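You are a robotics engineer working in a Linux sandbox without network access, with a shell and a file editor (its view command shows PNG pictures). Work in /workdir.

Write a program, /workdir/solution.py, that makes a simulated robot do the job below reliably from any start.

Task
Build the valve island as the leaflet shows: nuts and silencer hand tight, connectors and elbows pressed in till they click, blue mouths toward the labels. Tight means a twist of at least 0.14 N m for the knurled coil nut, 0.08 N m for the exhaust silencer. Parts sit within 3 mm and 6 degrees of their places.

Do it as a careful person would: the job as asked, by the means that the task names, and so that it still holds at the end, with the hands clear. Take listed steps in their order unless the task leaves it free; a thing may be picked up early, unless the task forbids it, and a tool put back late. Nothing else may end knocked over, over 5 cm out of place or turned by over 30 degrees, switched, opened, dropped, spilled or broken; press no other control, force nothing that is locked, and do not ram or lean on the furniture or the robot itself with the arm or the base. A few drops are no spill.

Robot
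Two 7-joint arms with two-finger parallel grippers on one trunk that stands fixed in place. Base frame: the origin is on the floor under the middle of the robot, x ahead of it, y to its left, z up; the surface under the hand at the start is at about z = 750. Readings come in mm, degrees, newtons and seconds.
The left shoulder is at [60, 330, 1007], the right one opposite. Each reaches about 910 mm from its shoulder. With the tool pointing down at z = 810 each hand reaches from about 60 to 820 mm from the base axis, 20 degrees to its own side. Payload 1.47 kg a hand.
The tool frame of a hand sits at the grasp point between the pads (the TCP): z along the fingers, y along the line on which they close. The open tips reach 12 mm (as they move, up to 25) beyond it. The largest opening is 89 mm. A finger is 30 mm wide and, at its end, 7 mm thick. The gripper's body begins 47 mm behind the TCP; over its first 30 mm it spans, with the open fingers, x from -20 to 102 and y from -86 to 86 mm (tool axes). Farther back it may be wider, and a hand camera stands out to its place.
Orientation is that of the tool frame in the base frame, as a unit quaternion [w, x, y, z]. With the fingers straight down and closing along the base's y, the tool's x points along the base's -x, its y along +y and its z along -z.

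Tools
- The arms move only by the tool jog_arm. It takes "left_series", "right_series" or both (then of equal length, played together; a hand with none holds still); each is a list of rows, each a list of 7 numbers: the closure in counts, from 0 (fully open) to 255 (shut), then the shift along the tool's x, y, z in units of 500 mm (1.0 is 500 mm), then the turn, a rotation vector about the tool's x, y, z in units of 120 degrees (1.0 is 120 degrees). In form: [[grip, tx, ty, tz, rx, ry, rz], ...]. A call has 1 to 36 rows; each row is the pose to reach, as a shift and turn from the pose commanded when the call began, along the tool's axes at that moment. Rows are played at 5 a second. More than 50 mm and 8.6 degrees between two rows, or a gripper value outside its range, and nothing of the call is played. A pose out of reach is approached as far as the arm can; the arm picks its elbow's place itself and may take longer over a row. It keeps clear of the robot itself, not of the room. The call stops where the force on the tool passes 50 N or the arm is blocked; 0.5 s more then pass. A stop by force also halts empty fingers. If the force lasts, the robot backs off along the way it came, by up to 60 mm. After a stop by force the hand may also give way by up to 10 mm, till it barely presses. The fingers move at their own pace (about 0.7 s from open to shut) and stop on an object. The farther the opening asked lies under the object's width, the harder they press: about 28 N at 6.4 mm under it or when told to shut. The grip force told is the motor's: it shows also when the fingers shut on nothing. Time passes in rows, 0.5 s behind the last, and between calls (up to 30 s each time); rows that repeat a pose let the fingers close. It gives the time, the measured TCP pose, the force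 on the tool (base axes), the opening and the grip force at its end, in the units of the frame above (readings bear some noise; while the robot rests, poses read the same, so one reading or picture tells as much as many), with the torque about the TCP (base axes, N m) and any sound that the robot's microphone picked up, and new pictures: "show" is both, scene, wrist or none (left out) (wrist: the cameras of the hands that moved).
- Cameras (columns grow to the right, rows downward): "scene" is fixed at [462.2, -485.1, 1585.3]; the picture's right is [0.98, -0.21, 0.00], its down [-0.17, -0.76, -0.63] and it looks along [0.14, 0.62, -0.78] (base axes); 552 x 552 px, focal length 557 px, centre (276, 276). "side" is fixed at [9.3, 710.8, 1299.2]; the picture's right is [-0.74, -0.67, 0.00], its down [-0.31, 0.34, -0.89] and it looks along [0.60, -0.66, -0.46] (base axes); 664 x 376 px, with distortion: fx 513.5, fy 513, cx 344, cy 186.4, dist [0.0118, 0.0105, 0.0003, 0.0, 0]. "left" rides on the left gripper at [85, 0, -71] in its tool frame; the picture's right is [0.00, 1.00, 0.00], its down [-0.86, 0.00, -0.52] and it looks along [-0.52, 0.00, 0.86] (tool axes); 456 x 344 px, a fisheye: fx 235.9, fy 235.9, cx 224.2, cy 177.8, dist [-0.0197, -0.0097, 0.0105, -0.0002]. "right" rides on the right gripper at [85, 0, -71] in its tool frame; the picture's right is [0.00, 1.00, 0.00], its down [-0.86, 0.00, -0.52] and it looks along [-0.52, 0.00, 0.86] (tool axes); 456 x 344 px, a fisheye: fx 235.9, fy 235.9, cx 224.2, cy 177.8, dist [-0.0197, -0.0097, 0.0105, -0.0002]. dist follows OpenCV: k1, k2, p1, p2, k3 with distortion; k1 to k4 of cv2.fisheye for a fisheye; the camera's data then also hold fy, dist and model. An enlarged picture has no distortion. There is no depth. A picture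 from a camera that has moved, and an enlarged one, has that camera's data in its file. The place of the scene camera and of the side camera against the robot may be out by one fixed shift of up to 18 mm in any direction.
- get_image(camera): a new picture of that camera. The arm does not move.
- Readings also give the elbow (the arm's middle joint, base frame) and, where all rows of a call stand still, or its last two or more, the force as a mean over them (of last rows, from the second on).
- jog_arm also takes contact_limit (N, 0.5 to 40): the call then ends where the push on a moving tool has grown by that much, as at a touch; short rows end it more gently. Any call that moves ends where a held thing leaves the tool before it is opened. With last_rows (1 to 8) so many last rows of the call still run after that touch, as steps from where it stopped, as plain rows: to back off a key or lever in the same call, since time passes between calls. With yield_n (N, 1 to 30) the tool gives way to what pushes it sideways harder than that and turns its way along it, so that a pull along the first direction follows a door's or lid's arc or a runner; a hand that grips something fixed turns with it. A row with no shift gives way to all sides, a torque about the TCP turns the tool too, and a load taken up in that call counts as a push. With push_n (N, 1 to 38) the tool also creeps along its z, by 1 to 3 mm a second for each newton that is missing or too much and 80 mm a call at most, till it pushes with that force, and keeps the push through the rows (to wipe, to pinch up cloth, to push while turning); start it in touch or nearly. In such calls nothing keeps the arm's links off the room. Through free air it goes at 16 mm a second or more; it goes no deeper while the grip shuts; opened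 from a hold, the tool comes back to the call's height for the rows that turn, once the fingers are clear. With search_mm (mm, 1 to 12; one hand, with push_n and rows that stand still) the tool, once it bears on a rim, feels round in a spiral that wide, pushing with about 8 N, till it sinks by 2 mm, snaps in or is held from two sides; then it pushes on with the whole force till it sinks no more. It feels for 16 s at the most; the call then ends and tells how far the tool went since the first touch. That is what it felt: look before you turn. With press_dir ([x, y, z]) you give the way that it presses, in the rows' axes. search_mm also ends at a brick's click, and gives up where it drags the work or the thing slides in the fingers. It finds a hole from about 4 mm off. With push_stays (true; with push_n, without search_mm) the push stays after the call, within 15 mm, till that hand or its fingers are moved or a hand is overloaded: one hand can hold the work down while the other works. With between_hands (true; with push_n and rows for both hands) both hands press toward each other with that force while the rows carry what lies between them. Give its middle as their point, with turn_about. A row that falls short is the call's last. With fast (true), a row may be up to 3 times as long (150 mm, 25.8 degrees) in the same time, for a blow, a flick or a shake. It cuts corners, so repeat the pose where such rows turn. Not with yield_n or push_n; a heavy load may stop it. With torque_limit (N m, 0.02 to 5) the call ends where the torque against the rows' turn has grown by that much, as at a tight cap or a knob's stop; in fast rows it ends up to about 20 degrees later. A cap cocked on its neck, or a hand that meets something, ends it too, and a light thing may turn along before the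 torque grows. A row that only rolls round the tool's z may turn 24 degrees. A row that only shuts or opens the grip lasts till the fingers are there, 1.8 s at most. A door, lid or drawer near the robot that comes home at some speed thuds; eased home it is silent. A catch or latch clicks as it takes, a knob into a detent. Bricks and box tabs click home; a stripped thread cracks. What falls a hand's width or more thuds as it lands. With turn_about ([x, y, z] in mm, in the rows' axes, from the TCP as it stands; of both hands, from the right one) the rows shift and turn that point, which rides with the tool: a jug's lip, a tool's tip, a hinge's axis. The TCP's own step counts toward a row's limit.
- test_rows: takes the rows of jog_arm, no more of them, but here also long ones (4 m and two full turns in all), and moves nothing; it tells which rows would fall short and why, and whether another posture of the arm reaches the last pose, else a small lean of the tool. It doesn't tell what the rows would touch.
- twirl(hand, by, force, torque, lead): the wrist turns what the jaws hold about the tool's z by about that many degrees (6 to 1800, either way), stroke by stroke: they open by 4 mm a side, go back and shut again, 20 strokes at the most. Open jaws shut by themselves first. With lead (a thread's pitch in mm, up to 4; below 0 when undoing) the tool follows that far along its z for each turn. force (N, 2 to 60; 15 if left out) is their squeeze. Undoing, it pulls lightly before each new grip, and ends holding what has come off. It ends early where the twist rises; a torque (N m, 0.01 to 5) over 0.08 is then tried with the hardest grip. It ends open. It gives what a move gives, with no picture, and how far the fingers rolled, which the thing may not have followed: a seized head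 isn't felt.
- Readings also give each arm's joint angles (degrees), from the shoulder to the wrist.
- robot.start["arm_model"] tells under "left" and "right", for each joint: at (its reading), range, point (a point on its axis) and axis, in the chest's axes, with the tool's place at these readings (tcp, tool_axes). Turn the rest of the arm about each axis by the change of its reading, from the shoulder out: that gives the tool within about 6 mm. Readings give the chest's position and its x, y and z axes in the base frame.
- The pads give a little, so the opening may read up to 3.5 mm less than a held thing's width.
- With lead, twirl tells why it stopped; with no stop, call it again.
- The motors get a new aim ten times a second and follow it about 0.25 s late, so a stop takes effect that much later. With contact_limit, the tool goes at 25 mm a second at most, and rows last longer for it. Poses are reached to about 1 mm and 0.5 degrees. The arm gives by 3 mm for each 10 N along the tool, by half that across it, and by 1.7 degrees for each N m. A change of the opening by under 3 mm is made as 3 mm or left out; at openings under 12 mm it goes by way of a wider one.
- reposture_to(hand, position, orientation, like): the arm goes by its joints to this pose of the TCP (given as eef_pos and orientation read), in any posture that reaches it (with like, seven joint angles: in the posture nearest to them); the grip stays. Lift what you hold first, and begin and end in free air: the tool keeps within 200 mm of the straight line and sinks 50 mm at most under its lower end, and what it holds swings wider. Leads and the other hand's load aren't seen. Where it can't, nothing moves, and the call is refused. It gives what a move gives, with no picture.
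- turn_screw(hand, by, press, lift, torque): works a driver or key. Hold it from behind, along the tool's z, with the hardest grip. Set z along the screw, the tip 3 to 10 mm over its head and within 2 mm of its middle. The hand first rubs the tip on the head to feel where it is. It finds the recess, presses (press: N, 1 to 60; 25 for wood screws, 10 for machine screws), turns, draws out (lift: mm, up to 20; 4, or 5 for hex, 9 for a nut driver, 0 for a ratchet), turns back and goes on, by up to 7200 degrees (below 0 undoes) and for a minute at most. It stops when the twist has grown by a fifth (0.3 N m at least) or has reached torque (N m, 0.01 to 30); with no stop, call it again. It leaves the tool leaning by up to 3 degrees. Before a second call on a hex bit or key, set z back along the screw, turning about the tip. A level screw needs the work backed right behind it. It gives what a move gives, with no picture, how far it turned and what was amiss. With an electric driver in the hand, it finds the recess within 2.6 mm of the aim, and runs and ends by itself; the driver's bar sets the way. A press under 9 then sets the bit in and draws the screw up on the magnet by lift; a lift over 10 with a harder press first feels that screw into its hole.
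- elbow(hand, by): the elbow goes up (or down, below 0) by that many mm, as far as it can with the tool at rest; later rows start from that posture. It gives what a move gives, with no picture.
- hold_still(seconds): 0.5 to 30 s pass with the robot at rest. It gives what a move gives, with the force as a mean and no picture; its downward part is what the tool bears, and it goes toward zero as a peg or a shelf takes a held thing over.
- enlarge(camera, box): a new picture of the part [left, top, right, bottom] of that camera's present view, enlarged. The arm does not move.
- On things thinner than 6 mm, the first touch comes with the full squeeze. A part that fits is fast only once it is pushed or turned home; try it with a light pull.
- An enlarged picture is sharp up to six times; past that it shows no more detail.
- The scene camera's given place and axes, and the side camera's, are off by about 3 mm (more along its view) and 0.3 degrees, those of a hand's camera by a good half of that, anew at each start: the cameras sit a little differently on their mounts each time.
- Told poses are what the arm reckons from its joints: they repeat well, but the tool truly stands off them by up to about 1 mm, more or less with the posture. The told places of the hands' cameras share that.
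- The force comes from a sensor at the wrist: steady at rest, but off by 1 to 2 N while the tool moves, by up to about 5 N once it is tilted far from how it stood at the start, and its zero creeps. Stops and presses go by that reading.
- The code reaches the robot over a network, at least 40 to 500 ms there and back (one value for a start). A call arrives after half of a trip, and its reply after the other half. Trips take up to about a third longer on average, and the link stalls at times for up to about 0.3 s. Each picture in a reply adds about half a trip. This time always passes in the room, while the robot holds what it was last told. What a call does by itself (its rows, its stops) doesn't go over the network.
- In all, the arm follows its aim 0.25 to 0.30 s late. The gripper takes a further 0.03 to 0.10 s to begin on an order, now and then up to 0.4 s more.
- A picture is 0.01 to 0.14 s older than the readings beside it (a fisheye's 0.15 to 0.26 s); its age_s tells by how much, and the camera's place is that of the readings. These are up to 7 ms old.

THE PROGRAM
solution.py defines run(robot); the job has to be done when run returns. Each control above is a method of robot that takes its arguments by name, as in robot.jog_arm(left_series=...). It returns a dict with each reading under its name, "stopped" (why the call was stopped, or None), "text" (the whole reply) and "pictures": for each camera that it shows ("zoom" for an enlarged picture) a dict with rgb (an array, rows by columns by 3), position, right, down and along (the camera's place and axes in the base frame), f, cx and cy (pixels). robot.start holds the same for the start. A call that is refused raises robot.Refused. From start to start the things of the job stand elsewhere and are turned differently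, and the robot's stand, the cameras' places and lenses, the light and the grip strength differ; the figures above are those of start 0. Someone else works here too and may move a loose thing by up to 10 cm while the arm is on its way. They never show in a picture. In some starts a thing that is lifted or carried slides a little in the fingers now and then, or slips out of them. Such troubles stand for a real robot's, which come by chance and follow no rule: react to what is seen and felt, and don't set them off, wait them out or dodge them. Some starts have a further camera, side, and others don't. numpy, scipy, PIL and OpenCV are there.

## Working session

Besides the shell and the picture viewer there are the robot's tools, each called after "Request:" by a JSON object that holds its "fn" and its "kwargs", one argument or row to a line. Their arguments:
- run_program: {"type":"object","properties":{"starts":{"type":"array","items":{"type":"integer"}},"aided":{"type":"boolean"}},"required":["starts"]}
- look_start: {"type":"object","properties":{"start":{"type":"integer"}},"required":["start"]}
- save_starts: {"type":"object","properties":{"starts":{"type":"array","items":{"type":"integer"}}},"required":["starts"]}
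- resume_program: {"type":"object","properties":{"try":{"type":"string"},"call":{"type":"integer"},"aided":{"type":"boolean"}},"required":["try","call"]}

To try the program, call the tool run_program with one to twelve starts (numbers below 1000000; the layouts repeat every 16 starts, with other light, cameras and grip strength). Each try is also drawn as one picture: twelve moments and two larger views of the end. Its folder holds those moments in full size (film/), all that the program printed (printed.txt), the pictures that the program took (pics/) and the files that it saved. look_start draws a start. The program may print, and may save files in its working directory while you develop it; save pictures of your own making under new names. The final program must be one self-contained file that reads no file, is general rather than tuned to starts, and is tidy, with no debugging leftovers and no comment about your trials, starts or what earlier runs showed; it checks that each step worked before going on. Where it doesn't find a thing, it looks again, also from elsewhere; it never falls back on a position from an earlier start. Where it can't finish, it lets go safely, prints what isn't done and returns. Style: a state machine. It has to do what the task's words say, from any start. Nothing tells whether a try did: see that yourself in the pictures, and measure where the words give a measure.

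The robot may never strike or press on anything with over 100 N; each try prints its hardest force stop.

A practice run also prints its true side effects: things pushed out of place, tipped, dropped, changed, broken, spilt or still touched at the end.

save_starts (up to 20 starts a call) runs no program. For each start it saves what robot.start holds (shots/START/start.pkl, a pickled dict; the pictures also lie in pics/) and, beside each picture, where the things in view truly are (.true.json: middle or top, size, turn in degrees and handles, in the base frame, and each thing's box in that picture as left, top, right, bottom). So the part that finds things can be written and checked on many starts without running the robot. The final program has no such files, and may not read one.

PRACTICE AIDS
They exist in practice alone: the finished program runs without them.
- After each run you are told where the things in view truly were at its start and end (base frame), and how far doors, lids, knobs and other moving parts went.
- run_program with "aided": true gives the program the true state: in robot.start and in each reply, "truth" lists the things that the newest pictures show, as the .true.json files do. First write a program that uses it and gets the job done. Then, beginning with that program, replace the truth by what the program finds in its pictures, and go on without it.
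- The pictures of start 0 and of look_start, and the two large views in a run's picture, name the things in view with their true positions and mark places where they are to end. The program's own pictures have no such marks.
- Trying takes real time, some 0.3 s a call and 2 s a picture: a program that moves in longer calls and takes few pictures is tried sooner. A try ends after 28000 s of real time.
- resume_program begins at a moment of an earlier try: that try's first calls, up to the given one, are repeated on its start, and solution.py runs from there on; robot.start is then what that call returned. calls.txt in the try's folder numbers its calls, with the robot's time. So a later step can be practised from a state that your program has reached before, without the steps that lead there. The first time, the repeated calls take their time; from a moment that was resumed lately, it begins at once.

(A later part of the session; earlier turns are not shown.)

```bash
cd /workdir; cat src/e_arm.py src/f_plan.py
```

```text
# ------------------------------------------------------------------------------------------ arms

WIDEST = 88.9
PARKED = (-25, -42, 0, 144, 0, 78)
EASY_RANGE = (-170, -110, -30, 30, -125, 12, -168), (170, 112, 30, 160, 125, 170, 168)


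class Camera:
    """A hand's camera: its lens, its told place on the tool, what that is off by, and how it sees the table."""

    def __init__(self, picture, tool):
        self.focal, self.centre = picture["f"], np.array([picture["cx"], picture["cy"]])
        self.size = np.array(picture["rgb"].shape[1::-1])
        self.mount = inv(tool) @ frame_of(picture["right"], picture["down"], picture["along"], picture["position"])
        self.correction = np.eye(4)
        self.table = np.array([-0.46, -0.14, 4.7], np.float32)

    def box(self, tool, point, half):
        """The part of the fisheye picture that shows this far round the point."""
        local = carry(inv(tool @ self.mount), point)
        aside = norm(local[:2]) + 1e-6
        pixel = self.centre + self.focal * np.arctan2(aside, local[2]) * local[:2] / aside
        reach = np.clip(self.focal * np.arctan(half / norm(local)), 40, 130)
        pixel = np.clip(pixel, reach, self.size - reach)
        return [int(value) for value in (*(pixel - reach), *(pixel + reach))]


class Arm:
    """One arm with its gripper and its camera."""

    def __init__(self, robot, hand):
        self.robot, self.hand = robot, hand
        self.side = 1 if hand == "left" else -1
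        self.kinematics = Kinematics(robot.start, hand)
        self.screw_sense = np.sign(self.kinematics.axes[6] @ self.kinematics.tool[:3, 2])
        self.shoulder = self.kinematics.points[0]
        self.parked_hand = self.kinematics.forward(np.r_[PARKED, 0])[0][0, :3, 3]
        self.clicks = 0
        self.read(robot.start)
        self.aim, self.opening = self.pose, WIDEST
        self.camera = Camera(robot.start["pictures"][hand], self.pose)

    def read(self, reply):
        self.reply = reply
        self.pose = shift(*reply[self.hand + "_eef_pos"])
        self.pose[:3, :3] = Rotation.from_quat(np.roll(reply[self.hand + "_orientation"], -1)).as_matrix()
        self.joints = np.array(reply[self.hand + "_joint angles"])
        self.width = reply[self.hand + "_gripper_width"]
        self.clicks += "snap" in reply.get("text", "")

    def homeward(self, point):
        """The level way from the point to where this arm works best."""
        return (450 * X + 250 * self.side * Y - point) * (1, 1, 0)

    def postures(self, poses, near=None, easy=True):
        """The postures for these poses of the tool, and whether each is one that the arm can take, or work in easily."""
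        poses, model = np.array(poses), self.kinematics
        seeds = np.zeros((len(poses), 7)) + ((0, 15, 0, 105, 0, 55, 0) if near is None else near)
        if near is None:
            wrist = carry(poses, [-240 * Z])[:, 0] - model.points[0]
            seeds[:, 0] = np.degrees(np.arctan2(wrist[:, 1], wrist[:, 0])) * model.axes[0, 2]
            tools, _, axes = model.forward(seeds)
            seeds[:, 6] = (turn_vector(poses @ inv(tools)) * axes[:, 6]).sum(1)
        joints, reached = model.inverse(poses, seeds, upright=near is None)
        low, high = EASY_RANGE if easy else (model.low, model.high)
        return joints, reached & ((joints >= low) & (joints <= high)).all(1)

    def play(self, steps, **limits):
        """Plays rows of shifts and turns from the present aim; tells whether they ran to their end."""
        closure = float(np.clip(255 * (1 - self.opening / WIDEST), 0, 255))
        rows = [[closure, *map(float, np.divide(step, [500] * 3 + [120] * 3))] for step in steps]
        self.read(self.robot.jog_arm(**{self.hand + "_series": rows}, **limits))
        stop, end = self.reply["stopped"] or "", self.aim @ nudge(steps[-1])
        done = not stop and "out of reach" not in self.reply["text"] and "push_n" not in limits
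        if "on the row's line" in stop:
            line, gone = (end - self.aim)[:3, 3], (self.pose - self.aim)[:3, 3]
            self.aim = shift(*line * (line @ gone) / (line @ line + 1e-9) - gone) @ self.pose
        else:
            self.aim = end if done else self.pose
        return done

    def move(self, pose, stride=40, **limits):
        """Goes straight to the pose; tells whether nothing stopped it."""
        way = inv(self.aim) @ pose
        way = np.r_[way[:3, 3], turn_vector(way)]
        count = int(np.clip(np.ceil(max(norm(way[:3]) / stride, norm(way[3:]) / 7)), 1, 35))
        return self.play([way * min(row / count, 1) for row in range(1, count + 2)], **limits)

    def move_exactly(self, pose):
        """Goes to the pose, a second time if it lands farther off than the arm's scatter explains."""
        if self.move(pose) and norm((pose - self.pose)[:2, 3]) > 1:
            self.aim = self.pose
            self.move(pose)

    def feel_round(self):
        """Bears down lightly and circles till what is held sinks in."""
        self.play([np.zeros(6)] * 2, push_n=4, search_mm=3, press_dir=(-self.pose[2, :3]).tolist())

    def lift(self, height, stride=40, **limits):
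        return self.move(shift(z=height) @ self.aim, stride, **limits)

    def roll(self, angle, lead=0.0, fast=False, **limits):
        """Turns about the tool's z, and follows a thread's lead."""
        count = int(np.ceil(abs(angle) / (25.5 if fast else 23.5))) or 1
        return self.play([np.array([0, 0, lead * angle / 360, 0, 0, angle]) * row / count
                          for row in range(1, count + 1)], fast=fast, **limits)

    def grip(self, opening):
        self.opening = opening
        self.play([np.zeros(6)] * 2)

    def swing(self, joints):
        """Goes to the posture by the joints; tells whether nothing stopped it."""
        start = self.joints
        hops = int(abs(joints - start).max() // 130) + 1
        for hop in range(1, hops + 1):
            like = start + (joints - start) * hop / hops
            pose = self.kinematics.forward(like)[0][0]
            try:
                self.read(self.robot.reposture_to(
                    hand=self.hand, position=pose[:3, 3].tolist(), like=like.tolist(),
                    orientation=np.roll(Rotation.from_matrix(pose[:3, :3]).as_quat(), 1).tolist()))
                self.aim = self.pose if self.reply["stopped"] else pose
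            except self.robot.Refused:
                self.follow(like)
            if self.reply["stopped"]:
                return False
        return True

    def follow(self, joints):
        """Leads the tool along the way that it takes when the joints go to the posture."""
        count = int(abs(joints - self.joints).max() // 30) + 1
        for pose in self.kinematics.forward(np.linspace(self.joints, joints, count + 1)[1:])[0]:
            if not self.move(pose):
                break

    def look(self, point, half):
        """A picture of this far round the point, taken once the arm has come to rest."""
        self.read(self.robot.hold_still(seconds=0.8))
        reply = self.robot.enlarge(camera=self.hand, box=self.camera.box(self.pose, point, half))
        return View(reply["pictures"]["zoom"], self.pose, self.width, self.camera)


# ------------------------------------------------------------------------------------------ planning

APPROACH = 60.0


def box_points(boxes, spacing):
    """Points on the surfaces of the boxes."""
    clouds = []
    for box in boxes:
        axes = [np.linspace(low, high, int((high - low) / spacing) + 2) for low, high in box]
        points = np.array(list(product(*axes)))
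        clouds.append(points[((points == points.min(0)) | (points == points.max(0))).any(1)])
    return np.concatenate(clouds)


@lru_cache
def finger_points(opening):
    boxes = finger_boxes(opening)
    return box_points(boxes[:3] + boxes[5:8], 4)


@lru_cache
def hand_points(opening):
    boxes = finger_boxes(opening)
    return box_points(boxes[3:5] + boxes[8:] + HAND_BOXES, 13)


class Room:
    """The free space over the table, from a height map."""

    def __init__(self, heights):
        self.heights, self.maps = heights, {}

    def clear(self, points, aside, above):
        """For each set of points, whether they all keep these distances from everything."""
        if aside not in self.maps:
            self.maps[aside] = cv2.dilate(self.heights, np.ones((2 * round(aside / CELL) + 1,) * 2, np.uint8))
        return (points[..., 2] > self.maps[aside][cells_of(points)] + above).all(-1)

    def takes_hand(self, tools, grasp, margin=2):
        """For each pose of the tool, whether there is room for the hand and, given a margin, for its fingers."""
        free = self.clear(carry(tools, hand_points(grasp.opening)), 6, 5)
        for opening in () if margin is None else (grasp.width, grasp.opening):
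            free[free] = self.clear(carry(tools[free], finger_points(opening)), margin, 0.4)
        return free

    def takes_arm(self, arm, joints):
        """For each posture, whether the links keep off the room and off the other arm, which is parked."""
        tools, points, _ = arm.kinematics.forward(joints)
        wrist, elbow = points[:, [5]], points[:, [3]]
        links = np.concatenate([carry(tools, [-100 * Z, -200 * Z, -245 * Z]), wrist + (elbow - wrist) * np.c_[0:1:5j]], 1)
        mirrored = links[..., :2] * (1, -1)
        apart = (norm(mirrored - arm.shoulder[:2]) > 240) & (norm(mirrored - arm.parked_hand[:2]) > 210)
        return self.clear(links[:, 1:], 54, 54) & apart.all(1)

    def route(self, arm, joints, cloud):
        """The lowest way to the posture that keeps clear: how far to rise, the postures to pass, how far to sink."""
        levels = TABLE + np.array([50, 65, 80, 100, 130, 180, 240, 300])
        ends = []
        for pose, near in ((arm.aim, arm.joints), (arm.kinematics.forward(joints)[0][0], joints)):
            rises = np.unique(np.maximum(levels - carry(pose, cloud)[:, 2].min(), 0))
            poses = np.array([shift(z=rise) @ pose for rise in rises])
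            postures, reached = arm.postures(poses, near, easy=False)
            ends.append(list(compress(zip(rises, postures), reached & self.clear(carry(poses, cloud), 12, 12))))
        pairs = sorted(product(*ends), key=lambda pair: pair[0][0] + pair[1][0])
        for shrug, ((rise, first), (sink, last)) in product((0, 7, 15), pairs):
            raised = np.eye(7)[1] * -shrug
            stops = [first + raised, last + raised, last] if shrug else [last]
            way = np.concatenate([np.linspace(start, end, int(abs(end - start).max() // 2) + 4)
                                  for start, end in zip([first] + stops, stops)])
            if self.takes_arm(arm, way).all() and self.clear(carry(arm.kinematics.forward(way)[0], cloud), 12, 12).all():
                return rise, stops, sink
        return None


@dataclass(eq=False)
class Grasp:
    tool: np.ndarray      # the tool's pose in the part's frame
    width: float
    then_up: np.ndarray   # the side of the part that is up when it is set down
    penalty: float = 0.0
    gap: float = 4.0      # between the part and each open finger
    skew: float = 0.0     # the hand comes down turned by this much, and the part turns as the jaws shut

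    @property
    def opening(self):
        return round(self.width + 2 * self.gap + abs(self.skew) / 2)


@dataclass(eq=False)
class Transfer:
    """One way of a part in a hand: from where it lies to its seat, to a hole of the strip, or to the table."""
    arm: Arm
    part: Part
    grasp: Grasp
    held: np.ndarray      # the part's pose in the tool's frame
    pick: np.ndarray      # the tool's pose
    joints: np.ndarray
    cost: float
    place: str = None     # "seat", "hole" or "table"
    goal: np.ndarray = None
    goal_joints: np.ndarray = None

    @property
    def entry(self):
        """How far over its goal the part may first meet something."""
        return {"seat": self.part.kind.entry, "hole": self.part.kind.sink, "table": 0}[self.place]

    @property
    def hover(self):
        """The height over its goal from which the part is aimed; over the table it clears what may lie there."""
        return self.entry + (50 if self.place == "table" else 20)

    def tool_over_goal(self, height):
        return shift(z=height) @ self.goal @ inv(self.held)

    def settled(self):
        """The part as it comes to rest when it is let go at the goal."""
        kind = self.part.kind
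        floor = {"hole": STRIP_TOP - kind.depth, "table": TABLE}[self.place]
        return Part(kind, shift(z=floor - carry(self.goal, kind.points)[:, 2].min()) @ self.goal)


def tool_at(tips, approach, camera_side, width):
    return frame_of(camera_side, np.cross(approach, camera_side), approach, tips - approach * finger_tip(width))


def cos_sin(angle):
    return np.cos(np.radians(angle)), np.sin(np.radians(angle))


def fitting_grasps(kind):
    """Grasps from above with which an upright part can be put on its seat."""
    y, z, best = kind.hold
    width, grasps = kind.pinches[0][1], []
    for side, lean in product((best, -best) if kind.period == 360 else (best,), kind.leans):
        cos, sin = cos_sin(lean)
        grasps.append(Grasp(tool_at(np.array([0, y, z]), sin * Y - cos * Z, side * (cos * Y + sin * Z), width), width, Z,
                            200 * (side != best) + 15 * lean))
    return grasps


def tipping_grasps(kind, up):
    """Slanted grasps whose finger tips just clear the table both before and after a quarter turn of the part."""
    grasps = []
    sides = [Z] if not up[2] else [side for side in kind.rests if not side[2]]
    for then_up, (lean, camera, penalty) in product(sides, ((30, 1, 0), (60, -1, 60))):
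        across, (cos, sin) = np.cross(up, then_up), cos_sin(lean)
        middle, width = kind.pinches[abs(across).argmax()]
        tips = (up * ((kind.points @ up).min() + 16 * sin) + across * (across @ middle)
                + then_up * ((kind.points @ then_up).min() + kind.sink * then_up[2] + 16 * cos))
        grasps.append(Grasp(tool_at(tips, -cos * up - sin * then_up, camera * (cos * then_up - sin * up), width),
                            width, then_up, penalty))
    return grasps


def shifting_grasps(kind, up):
    """Grasps from above, across either level axis, that leave the part as it lies."""
    grasps = []
    floor, top = (kind.points @ up).min(), (kind.points @ up).max()
    for across, (middle, width) in zip((X, Y, Z), kind.pinches):
        along = np.cross(up, across)
        for lean, aside, higher, camera in product((0, -14, 14, -26, 26), (0, -4, 4, -8, 8), (0, 2.2, 4.8), (1, -1)):
            cos, sin = cos_sin(lean)
            approach = -cos * up - sin * along
            depth = up @ middle - max(floor + 1.8 + 13 * abs(sin), top - 22) - higher
            if along.any() and depth > 1.2 - 8 * abs(sin):
                tool = tool_at(middle + approach * depth / cos + along * aside, approach,
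                               camera * (cos * along - sin * up), width)
                penalty = 3 * abs(lean) + 10 * abs(aside) + 20 * higher + 2 * width
                grasps += [Grasp(tool, width, up, penalty + 100 * (4 - gap) + 20 * abs(skew), gap, skew)
                           for gap, skew in product((4, 2.5), (0, -8, 8, -15, 15))]
    return grasps


def strain(joints):
    """A cost for stretched, folded or twisted postures."""
    low, high = np.transpose([(-60, 55), (-90, 48), (-90, 90), (55, 145), (-55, 55), (30, 180), (-155, 155)])
    return 4 * abs(joints - joints.clip(low, high)).sum(1)


class Planner:
    """Finds the next transfer that brings a part nearer to the seat."""

    def __init__(self, world, arms, busy, seat, failed):
        self.world, self.arms, self.busy, self.seat, self.failed = world, arms, busy, seat, failed

    def plan(self, parts, ways=None):
        for way in ways or (self.advance, self.shift_aside):
            for part in sorted(parts, key=lambda part: (-part.up[2], norm(part.middle - self.busy.pose[:3, 3]))):
                transfer = way(part, Room(self.world.heights(part)))
                if transfer:
                    return transfer
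        return None

    def advance(self, part, room):
        """Fits an upright part, or turns one that isn't by a quarter."""
        if part.up[2] > 0:
            return self.to_seat(self.picks(part, fitting_grasps(part.kind), room), room)
        return self.to_rest(self.picks(part, tipping_grasps(part.kind, part.up), room), room)

    def shift_aside(self, part, room, onward=True):
        """Lays a part where there is room to go on with it."""
        grasps = shifting_grasps(part.kind, part.up)
        return self.to_rest(self.picks(part, grasps, room) or self.picks(part, grasps, room, margin=0), room, onward)

    def clear_away(self, part, room):
        return self.shift_aside(part, room, onward=False)

    @staticmethod
    def workable(arm, tools, room):
        """The postures for these poses of the tool, and whether the arm can come down to each from above."""
        joints, good = arm.postures(tools)
        if good.any():
            good[good] = arm.postures(shift(z=APPROACH) @ tools[good], joints[good])[1] & room.takes_arm(arm, joints[good])
        return joints, good

    def picks(self, part, grasps, room, margin=2):
        """The best few ways to take the part, from the first batch of these grasps that has any."""
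        spins = np.arange(0, 360, part.kind.period or 20) if part.up[2] else [0]
        grasps, batch = sorted(grasps, key=lambda grasp: grasp.penalty), 200 // len(spins)
        picks = []
        for first in range(0, len(grasps), batch):
            options = []
            for grasp in grasps[first:first + batch]:
                tools = np.array([turn((spin + grasp.skew) * Z) for spin in spins])
                tools = shift(*part.middle) @ tools @ shift(*-part.middle) @ part.pose @ grasp.tool
                options += [(tool, grasp) for tool in tools[room.takes_hand(tools, grasp, margin)]
                            if not any(is_near(tool, other, 5, 12) for other in self.failed)]
            for arm in self.arms if options else ():
                joints, good = self.workable(arm, np.array([tool for tool, _ in options]), room)
                costs = 0.5 * abs(joints - arm.joints).max(1) + strain(joints) + 40 * (arm is not self.busy)
                picks += sorted((Transfer(arm, part, grasp, inv(grasp.tool), tool, posture, cost + grasp.penalty)
                                 for (tool, grasp), posture, cost in compress(zip(options, joints, costs), good)),
                                key=lambda pick: pick.cost)[:4]
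            if picks:
                break
        return picks

    def endings(self, pick, goals, place, room):
        """The transfers to those of the goals that the arm can reach."""
        tools = np.array(goals) @ inv(pick.held)
        free = room.takes_hand(tools, pick.grasp, None if place == "seat" else 2)
        if not free.any():
            return []
        joints, good = self.workable(pick.arm, tools[free], room)
        costs = pick.cost + 0.5 * abs(joints - pick.joints).max(1) + strain(joints)
        if place == "seat" and pick.part.kind.turns:
            costs += 3 * abs(joints[:, 6] * pick.arm.screw_sense + 135)
        return [replace(pick, place=place, goal=goal, goal_joints=posture, cost=cost)
                for goal, posture, cost in compress(zip(compress(goals, free), joints, costs), good)]

    def to_seat(self, picks, room):
        transfers = []
        for pick in picks:
            goals = [self.seat @ yaw for yaw in yaws(360 if pick.part.kind.turns else 0, 20)]
            transfers += self.endings(pick, goals, "seat", room)
        return min(transfers, key=lambda transfer: transfer.cost, default=None)

    def to_rest(self, picks, room, onward=True):
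        """The best transfer to a hole of the strip or a free spot; if asked, one from which the part can go on."""
        if not picks:
            return None
        part = picks[0].part
        kind, spots = part.kind, self.free_spots(part, room)
        holes = [self.world.strip @ shift(x, 0, -kind.sink) for x in kind.holes
                 if room.clear(grid(carry(self.world.strip, x * X), 8, 2).reshape(-1, 3), 0, -1)]
        for first in range(0, len(spots), 4):
            transfers = []
            for pick in picks:
                if not (kind.holes and pick.grasp.then_up[2] > 0):
                    drop = max(-kind.sink, 0) * (pick.grasp.then_up[2] > part.up[2])
                    goals = [shift(*spot + drop * Z) @ yaw @ kind.resting(pick.grasp.then_up)
                             for spot in spots[first:first + 4] for yaw in yaws(360, 30)]
                    transfers += self.endings(pick, goals, "table", room)
                elif holes and first == 0:
                    transfers += self.endings(pick, [hole @ yaw for hole in holes for yaw in yaws(360, 15)], "hole", room)
            for transfer in sorted(transfers, key=lambda transfer: transfer.cost)[:12]:
                if not onward or self.advance(transfer.settled(), room):
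                    return transfer
        return None

    def to_table(self, transfer):
        """A new ending for a part in the hand: a free spot, with the same side up as when it was taken."""
        room, part = Room(self.world.heights()), transfer.part
        pick = replace(transfer, held=inv(transfer.grasp.tool), joints=transfer.arm.joints)
        for spot in self.free_spots(part, room):
            goals = [shift(*spot + 3 * Z) @ yaw @ part.kind.resting(part.up) for yaw in yaws(360, 30)]
            transfers = self.endings(pick, goals, "table", room)
            if transfers:
                return min(transfers, key=lambda transfer: transfer.cost)
        return None

    def free_spots(self, part, room):
        """Bare places of the table, well apart, the handiest first."""
        bare = np.uint8((room.heights <= TABLE) & self.world.table)
        space = cv2.distanceTransform(bare, cv2.DIST_L2, 5)[::10, ::10] * CELL
        spots, space = CELLS[::10, ::10][space > part.kind.radius + 22], space[space > part.kind.radius + 22]
        costs = (0.5 * norm(spots - part.middle) + 0.5 * norm(spots - self.seat[:3, 3]) + abs(spots[:, 0] - 490)
                 + 3 * np.maximum(80 - space, 0))
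        chosen = []
        for spot in spots[costs.argsort()]:
            if len(chosen) < 16 and all(norm(spot - other) > 50 for other in chosen):
                chosen.append(spot)
        return chosen
```

```bash
cd /workdir; cat src/a_geo.py src/b_shapes.py
```

```text
"""Builds the valve island: coils, nuts, silencer, connectors and elbows, in the leaflet's order.

Lengths are in mm, angles in degrees, forces in N. A pose is a 4 x 4 matrix.
"""
from dataclasses import dataclass, replace
from functools import lru_cache
from itertools import compress, product

import cv2
import numpy as np
from scipy.spatial import ConvexHull
from scipy.spatial.transform import Rotation

# ------------------------------------------------------------------------------------------ frames

X, Y, Z = np.eye(3)
TABLE = 750.0


def shift(x=0.0, y=0.0, z=0.0):
    frame = np.eye(4)
    frame[:3, 3] = x, y, z
    return frame


def turn(vector):
    frame = np.eye(4)
    frame[:3, :3] = cv2.Rodrigues(np.radians(np.asarray(vector, float)))[0]
    return frame


def frame_of(x, y, z, origin=(0, 0, 0)):
    frame = shift(*origin)
    frame[:3, :3] = Rotation.from_matrix(np.c_[x, y, z]).as_matrix()
    return frame


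def turn_vector(frame):
    return Rotation.from_matrix(frame[..., :3, :3]).as_rotvec(degrees=True)


def yaw_of(frame):
    return np.degrees(np.arctan2(frame[1, 0] - frame[0, 1], frame[0, 0] + frame[1, 1]))


def carry(frame, points):
    """Points given in the frame, in the frame's parent; a stack of frames gives a stack of results."""
    origin = frame[:3, 3] if frame.ndim == 2 else frame[..., None, :3, 3]
    return np.asarray(points, float) @ np.swapaxes(frame[..., :3, :3], -1, -2) + origin


def norm(vectors):
    return np.linalg.norm(vectors, axis=-1)


def at_height(pose, z):
    return shift(z=z - pose[2, 3]) @ pose


def is_near(first, second, distance, angle):
    way = inv(first) @ second
    return norm(way[:3, 3]) < distance and norm(turn_vector(way)) < angle


inv = np.linalg.inv
DOWN = turn(180 * Y)


class Kinematics:
    """Forward and inverse kinematics of one arm, for many postures at once."""

    def __init__(self, start, hand):
        model = start["arm_model"][hand]
        chest = frame_of(*start["chest axes"], start["chest position"])
        self.at = np.array(model["at"])
        self.low, self.high = np.array(model["range"]).T
        self.points = carry(chest, model["point"])
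        self.axes = np.array(model["axis"]) @ chest[:3, :3].T
        self.axes /= norm(self.axes)[:, None]
        self.tool = chest @ frame_of(*model["tool_axes"], model["tcp"])
        self.twist = np.zeros((7, 4, 4))
        self.twist[:, :3, :3] = np.cross(self.axes[:, None], -np.eye(3))
        self.twist[:, :3, 3] = np.cross(self.points, self.axes)

    def forward(self, joints):
        """The tool's poses, and the points and axes of the seven joints."""
        angle = np.radians(np.atleast_2d(joints) - self.at)[..., None, None]
        links = np.eye(4) + np.sin(angle) * self.twist + (1 - np.cos(angle)) * (self.twist @ self.twist)
        for k in range(1, 7):
            links[:, k] = links[:, k - 1] @ links[:, k]
        axes = (links[..., :3, :3] @ self.axes[..., None])[..., 0]
        points = (links[..., :3, :3] @ self.points[..., None])[..., 0] + links[..., :3, 3]
        return links[:, 6] @ self.tool, points, axes

    def inverse(self, poses, seeds, upright, steps=16):
        """Postures for the tool's poses, on request with an upright elbow, and whether each gets there."""
        joints = np.array(seeds, float)
        for step in range(steps + 1):
            tool, points, axes = self.forward(joints)
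            error = np.c_[(poses[:, :3, 3] - tool[:, :3, 3]) / 300, np.radians(turn_vector(poses @ inv(tool)))]
            if step == steps:
                return joints, norm(error) < 2e-3
            columns = np.concatenate([np.cross(axes, tool[:, None, :3, 3] - points) / 300, axes], 2)
            rows = np.swapaxes(columns, 1, 2)
            wish = np.zeros_like(joints)
            if upright and step < steps - 5:
                wish[:, 2] = -0.3 * np.radians(joints[:, 2])
            rest = error[..., None] - rows @ wish[..., None]
            move = wish + (columns @ np.linalg.solve(rows @ columns + 1e-3 * np.eye(6), rest))[..., 0]
            joints += np.degrees(move * np.minimum(1, 0.6 / (abs(move).max(1, keepdims=True) + 1e-9)))
            joints[:, ::2] = (joints[:, ::2] + 180) % 360 - 180


# ------------------------------------------------------------------------------------------ shapes

GREEN, BLACK, WHITE, RED, BLUE, YELLOW, BROWN, ANY = range(8)


@dataclass(eq=False)
class Solid:
    """A convex piece of a thing. A mark has no body: it is a line drawn on a piece of the same colour."""
    colour: int
    points: np.ndarray
    planes: np.ndarray
    mark: bool = False

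    def __post_init__(self):
        self.middle = (self.points.min(0) + self.points.max(0)) / 2
        self.radius = 0 if self.mark else norm(self.points - self.middle).max()


def solid_round(colour, points, mark=False):
    planes = np.zeros((0, 4)) if mark else np.unique(ConvexHull(points).equations.round(5), axis=0)
    return Solid(colour, np.unique(points, axis=0), planes, mark)


def block(colour, x, y, z, bevel=0.0, mark=False):
    corners = np.array(list(product(x, y, z)), float)
    inward = np.sign(corners.mean(0) - corners) * bevel
    return solid_round(colour, np.concatenate([corners + inward * (1 - axis) for axis in (X, Y, Z)]), mark)


def rod(colour, profile, at=(0, 0, 0), axis=2, sides=20, mark=False):
    """A round or many-sided piece from (radius, height) pairs."""
    angle = np.arange(sides) * 2 * np.pi / sides
    rings = [np.c_[radius * np.cos(angle), radius * np.sin(angle), np.full(sides, height)] for radius, height in profile]
    return solid_round(colour, np.roll(np.concatenate(rings), axis + 1, 1) + at, mark)


def circle(colour, radius, at):
    return rod(colour, [(radius, 0)], at, mark=True)


def placed(solids, pose):
    back = inv(pose)
    return [Solid(solid.colour, carry(pose, solid.points), solid.planes @ back, solid.mark) for solid in solids]


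def cast(solids, origins, directions):
    """The colour that each ray meets first (the table's where it meets nothing), and how far along the ray."""
    origins = np.broadcast_to(origins, directions.shape)
    directions = directions / norm(directions)[:, None]
    colour, far = np.full(len(directions), GREEN), np.full(len(directions), np.inf)
    square, ahead = (origins ** 2).sum(1), (origins * directions).sum(1)
    for solid in solids:
        if solid.mark:
            continue
        middle, normals = solid.middle, solid.planes[:, :3].T
        miss = square - origins @ (2 * middle) + middle @ middle - (directions @ middle - ahead) ** 2
        rays = np.flatnonzero(miss < solid.radius ** 2)
        if len(rays):
            rate = (directions[rays] @ normals).astype(np.float32) + 1e-12
            cross = -(origins[rays] @ normals + solid.planes[:, 3]).astype(np.float32) / rate
            enter, leave = np.where(rate < 0, cross, 0).max(1), np.where(rate > 0, cross, np.inf).min(1)
            hit = (enter < leave) & (enter < far[rays])
            colour[rays[hit]], far[rays[hit]] = solid.colour, enter[hit]
    return colour, far


# The manifold's origin is at the foot of its first stem; x runs toward the exhaust, y away from the labels.
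PLATE_TOP = TABLE + 32
STATIONS = (0, 45, 90, 135)
EXHAUST = (181, -6)
MANIFOLD = [block(WHITE, (-30, 206), (-52, 48), (-26, 0), 0.5), circle(WHITE, 5.8, (*EXHAUST, 0)),
            block(WHITE, (-29.9, 205.9), (-51.9, 47.9), (0, 0), mark=True)]
MANIFOLD += [solid for x in STATIONS for solid in (rod(WHITE, [(4.3, 0), (4.3, 30)], (x, 0, 0)),
                                                   rod(YELLOW, [(4, 30), (4, 37.2), (3.2, 38)], (x, 0, 0)),
                                                   rod(YELLOW, [(7.5, 0), (7.5, 2.7), (7.2, 3)], (x, -32, 0)),
                                                   rod(ANY, [(4.2, 2.9), (4.2, 3.1)], (x, -32, 0)))]
FIXTURE = [block(BLACK, (-47, 223), (-69, 65), (-32, -26), 1)]
FIXTURE += [block(BROWN, x, y, (-26, -14)) for x, y in product([(-20, 0), (176, 196)], [(-60, -53), (49, 56)])]
FIXTURE += [block(BROWN, x, y, (-26, -14)) for x, y in product([(-38, -31), (207, 214)], [(-42, -22), (18, 38)])]

# The holder strip's origin is at the mouth of its first small hole.
STRIP_TOP = TABLE + 22
SMALL_HOLES, LARGE_HOLE = (0, 42, 84, 126), 167.5
STRIP = [block(WHITE, (-21, 189), (-17, 17), (-22, 0), 1), block(ANY, (-37, 205), (-11, 11), (-22, -17)),
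         block(WHITE, (-20.8, 188.8), (-16.8, 16.8), (0, 0), mark=True), circle(WHITE, 5.2, (LARGE_HOLE, 0, 0))]
STRIP += [circle(WHITE, 4.3, (x, 0, 0)) for x in SMALL_HOLES]


def leaflet_solid(width):
    """The leaflet is a tent; its origin is at the middle of its front foot line."""
    section = ((0, 0), (150, 255), (230, 0))
    return solid_round(ANY, np.array([(x, y, z) for x, z in section for y in (-width / 2, width / 2)]))


@dataclass(eq=False)
class Kind:
    """A kind of loose part, in its own frame: z points up and y away from the labels where it is fitted."""
    name: str
    solids: list
    rests: list           # the sides that may be up when it lies loose, the usual one first
    period: float         # it looks the same after this turn about z; 0 for a round part
    pinches: list         # across x, y and z: the middle between the pads and the width there
    hold: tuple           # for fitting it: the finger tips' y and z, and the side of y that the camera sees it best from
    seats: list           # where it belongs on the manifold
    entry: float          # how far over its seat it meets the manifold
    bite: float           # it has gone in if it bears no higher than this over its seat
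    leans: tuple = (0,)   # how far the hand may lean toward the labels as it fits it
    holes: tuple = ()     # the holes of the strip that keep it upright
    depth: float = 0.0    # how deep it stands in them
    sink: float = 0.0     # how far its foot is under the surface when a slanted grip lets go of it
    turns: float = 0.0    # the turns of its thread
    twist: float = 0.0    # the twist (N m) that it has to bear
    clicks: bool = False

    def __post_init__(self):
        self.points = np.concatenate([solid.points for solid in self.solids if not solid.mark])
        self.middle = (self.points.min(0) + self.points.max(0)) / 2
        self.radius = norm(self.points - self.middle).max()
        self.colours = sorted({solid.colour for solid in self.solids})
        self.shroud = [solid_round(ANY, solid.points + 2 * np.sign(solid.points - solid.middle))
                       for solid in self.solids if not solid.mark]

    def resting(self, up):
        """The pose with this side up, its middle over the origin and its lowest point at height zero."""
        side = X if abs(up[0]) < 0.5 else Z
        pose = inv(frame_of(side, np.cross(up, side), up)) @ shift(*-self.middle)
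        return shift(z=-carry(pose, self.points)[:, 2].min()) @ pose


COIL = Kind(
    "coil",
    [block(BLACK, (-11, 11), (-15.2, 15.2), (0, 30), 0.8), block(BLACK, (-11, 11), (14, 45), (0, 12), 0.8),
     block(YELLOW, (-5.5, 5.5), (24, 38.3), (12, 20), 0.4), block(WHITE, (-8.5, 8.5), (-15.25, -15.1), (9, 21)),
     circle(BLACK, 4.8, (0, 0, 30)), circle(BLACK, 4.8, (0, 0, 0)),
     block(BLACK, (-10.8, 10.8), (-15, 15), (30, 30), mark=True)],
    rests=[Z, X, -X, Y, -Z], period=360, pinches=[((0, 3, 14), 22), ((0, 15, 8), 60), ((0, 0, 15), 30)],
    hold=(0, 10, 1), seats=[(x, 0, 0) for x in STATIONS], entry=38, bite=1.5)
NUT = Kind(
    "nut",
    [rod(RED, [(9.8, 2), (10.15, 2.4), (10.15, 12.6), (9.8, 13)]), rod(RED, [(7, 0), (7, 2)]),
     circle(RED, 5, (0, 0, 13)), circle(RED, 10, (0, 0, 13))],
    rests=[Z, X], period=0, pinches=[((0, 0, 6.5), 21), ((0, 0, 6.5), 21), ((0, 0, 6.5), 13)],
    hold=(0, 2, 1), seats=[(x, 0, 30) for x in STATIONS], entry=8, bite=7.4, sink=-7, turns=6, twist=0.14)
SILENCER = Kind(
    "silencer",
    [rod(BROWN, [(8, 12.8), (8, 37), (7, 39)]), rod(YELLOW, [(7.7, 7.3), (7.7, 12.8)]),
     rod(YELLOW, [(4, 0), (4.8, 0.8), (4.8, 7.3)]), circle(BROWN, 7, (0, 0, 39))],
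    rests=[X, -Z], period=0, pinches=[((0, 0, 24), 16), ((0, 0, 24), 16), ((0, 0, 19.5), 39)],
    hold=(0, 18, 1), seats=[(*EXHAUST, -7.3)], entry=7.3, bite=5.8, holes=(LARGE_HOLE,), depth=7.3, sink=7.3,
    turns=3, twist=0.08)
CONNECTOR = Kind(
    "connector",
    [block(WHITE, (-11, 11), (-13.4, 13.4), (0, 22.5), 1.2), rod(BLACK, [(6.3, 22.5), (6.3, 26.8)], sides=6),
     *(block(YELLOW, (-4.5, 4.5), (y - 1.6, y + 1.6), (22.4, 22.6)) for y in (-10, 10)),
     block(WHITE, (-6, 6), (-7.5, 7.5), (0, 0), mark=True)],
    rests=[X, Z, Y, -Z], period=180, pinches=[((0, 0, 12), 22), ((0, 0, 12), 27), ((0, 0, 13.5), 27)],
    hold=(3, 6, 1), seats=[(x, 31, 12) for x in STATIONS], entry=8, bite=7.3, clicks=True)
ELBOW = Kind(
    "elbow",
    [rod(BLACK, [(6.9, 16.5), (6.9, 37.1), (4.5, 40)]), rod(BLACK, [(3.1, 0), (3.9, 0.8), (3.9, 16.5)]),
     rod(BLACK, [(6.7, -18), (6.7, 0)], (0, 0, 32), axis=1), circle(BLACK, 4.5, (0, 0, 40)),
     rod(BLUE, [(6.3, -22), (7.1, -21), (7.1, -19), (6.3, -18)], (0, 0, 32), axis=1),
     rod(BLACK, [(2.9, -22.05), (2.9, -21.9)], (0, 0, 32), axis=1)],
    rests=[X, -X, Y], period=360, pinches=[((0, -4, 30), 14), ((0, -7.6, 32), 28.7), ((0, 0, 20), 40)],
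    hold=(-3, 22, -1), seats=[(x, -32, -13) for x in STATIONS], entry=16, bite=4, leans=(0, 9),
    holes=SMALL_HOLES, depth=16, sink=7, clicks=True)
KINDS = (COIL, NUT, SILENCER, CONNECTOR, ELBOW)


@dataclass(eq=False)
class Part:
    kind: Kind
    pose: np.ndarray

    @property
    def middle(self):
        return carry(self.pose, self.kind.middle)

    @property
    def solids(self):
        return placed(self.kind.solids, self.pose)

    @property
    def up(self):
        """The side that is nearest to being up."""
        axis = abs(self.pose[2, :3]).argmax()
        return np.eye(3)[axis] * np.sign(self.pose[2, axis])


def finger_tip(opening):
    """How far the finger tips stand out beyond the tool point."""
    return np.sqrt(55 ** 2 - (opening / 2 - 9) ** 2) - 30.04


def finger_boxes(opening):
    """Plate, rounded tip, rib, knuckle and link of both fingers, as x, y and z ranges in the tool's frame."""
    pad, tip = opening / 2, finger_tip(opening)
    boxes = [((-16, 16), (pad, pad + 7), (tip - 39, tip - 2.8)),
             ((-13.2, 13.2), (pad, pad + 7), (tip - 2.8, tip)),
             ((-8, 8), (pad + 7, pad + 13.5), (tip - 39, tip - 8.5)),
             ((-15, 15), (pad - 1, pad + 19), (tip - 58, tip - 39)),
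             ((-15, 15), (pad, 53 + 0.74 * pad), (-62, tip - 48))]
    return boxes + [(x, (-y[1], -y[0]), z) for x, y, z in boxes]


# The shut fingers' ends as their camera sees them: the plates, the ribs, and the part that isn't looked at.
SHUT_FINGERS = placed([block(BLACK, (-15, 14), (-6.25, 6.25), (-25, 0.3)), block(BLACK, (-8, 8), (-13, 13), (-25, -11.5)),
                       block(ANY, (-60, 16), (-40, 40), (-60, -24))], shift(z=finger_tip(0)))

# The gripper's body, its flange, the camera with its strut, and the box on the other side.
HAND_BOXES = [((-21, 27), (-52, 52), (-160, -45)), ((-40, 40), (-58, 58), (-190, -150)),
              ((70, 106), (-13, 13), (-94, -64)), ((27, 80), (-10, 10), (-125, -85)),
              ((-53, -21), (-20, 20), (-115, -79))]
```

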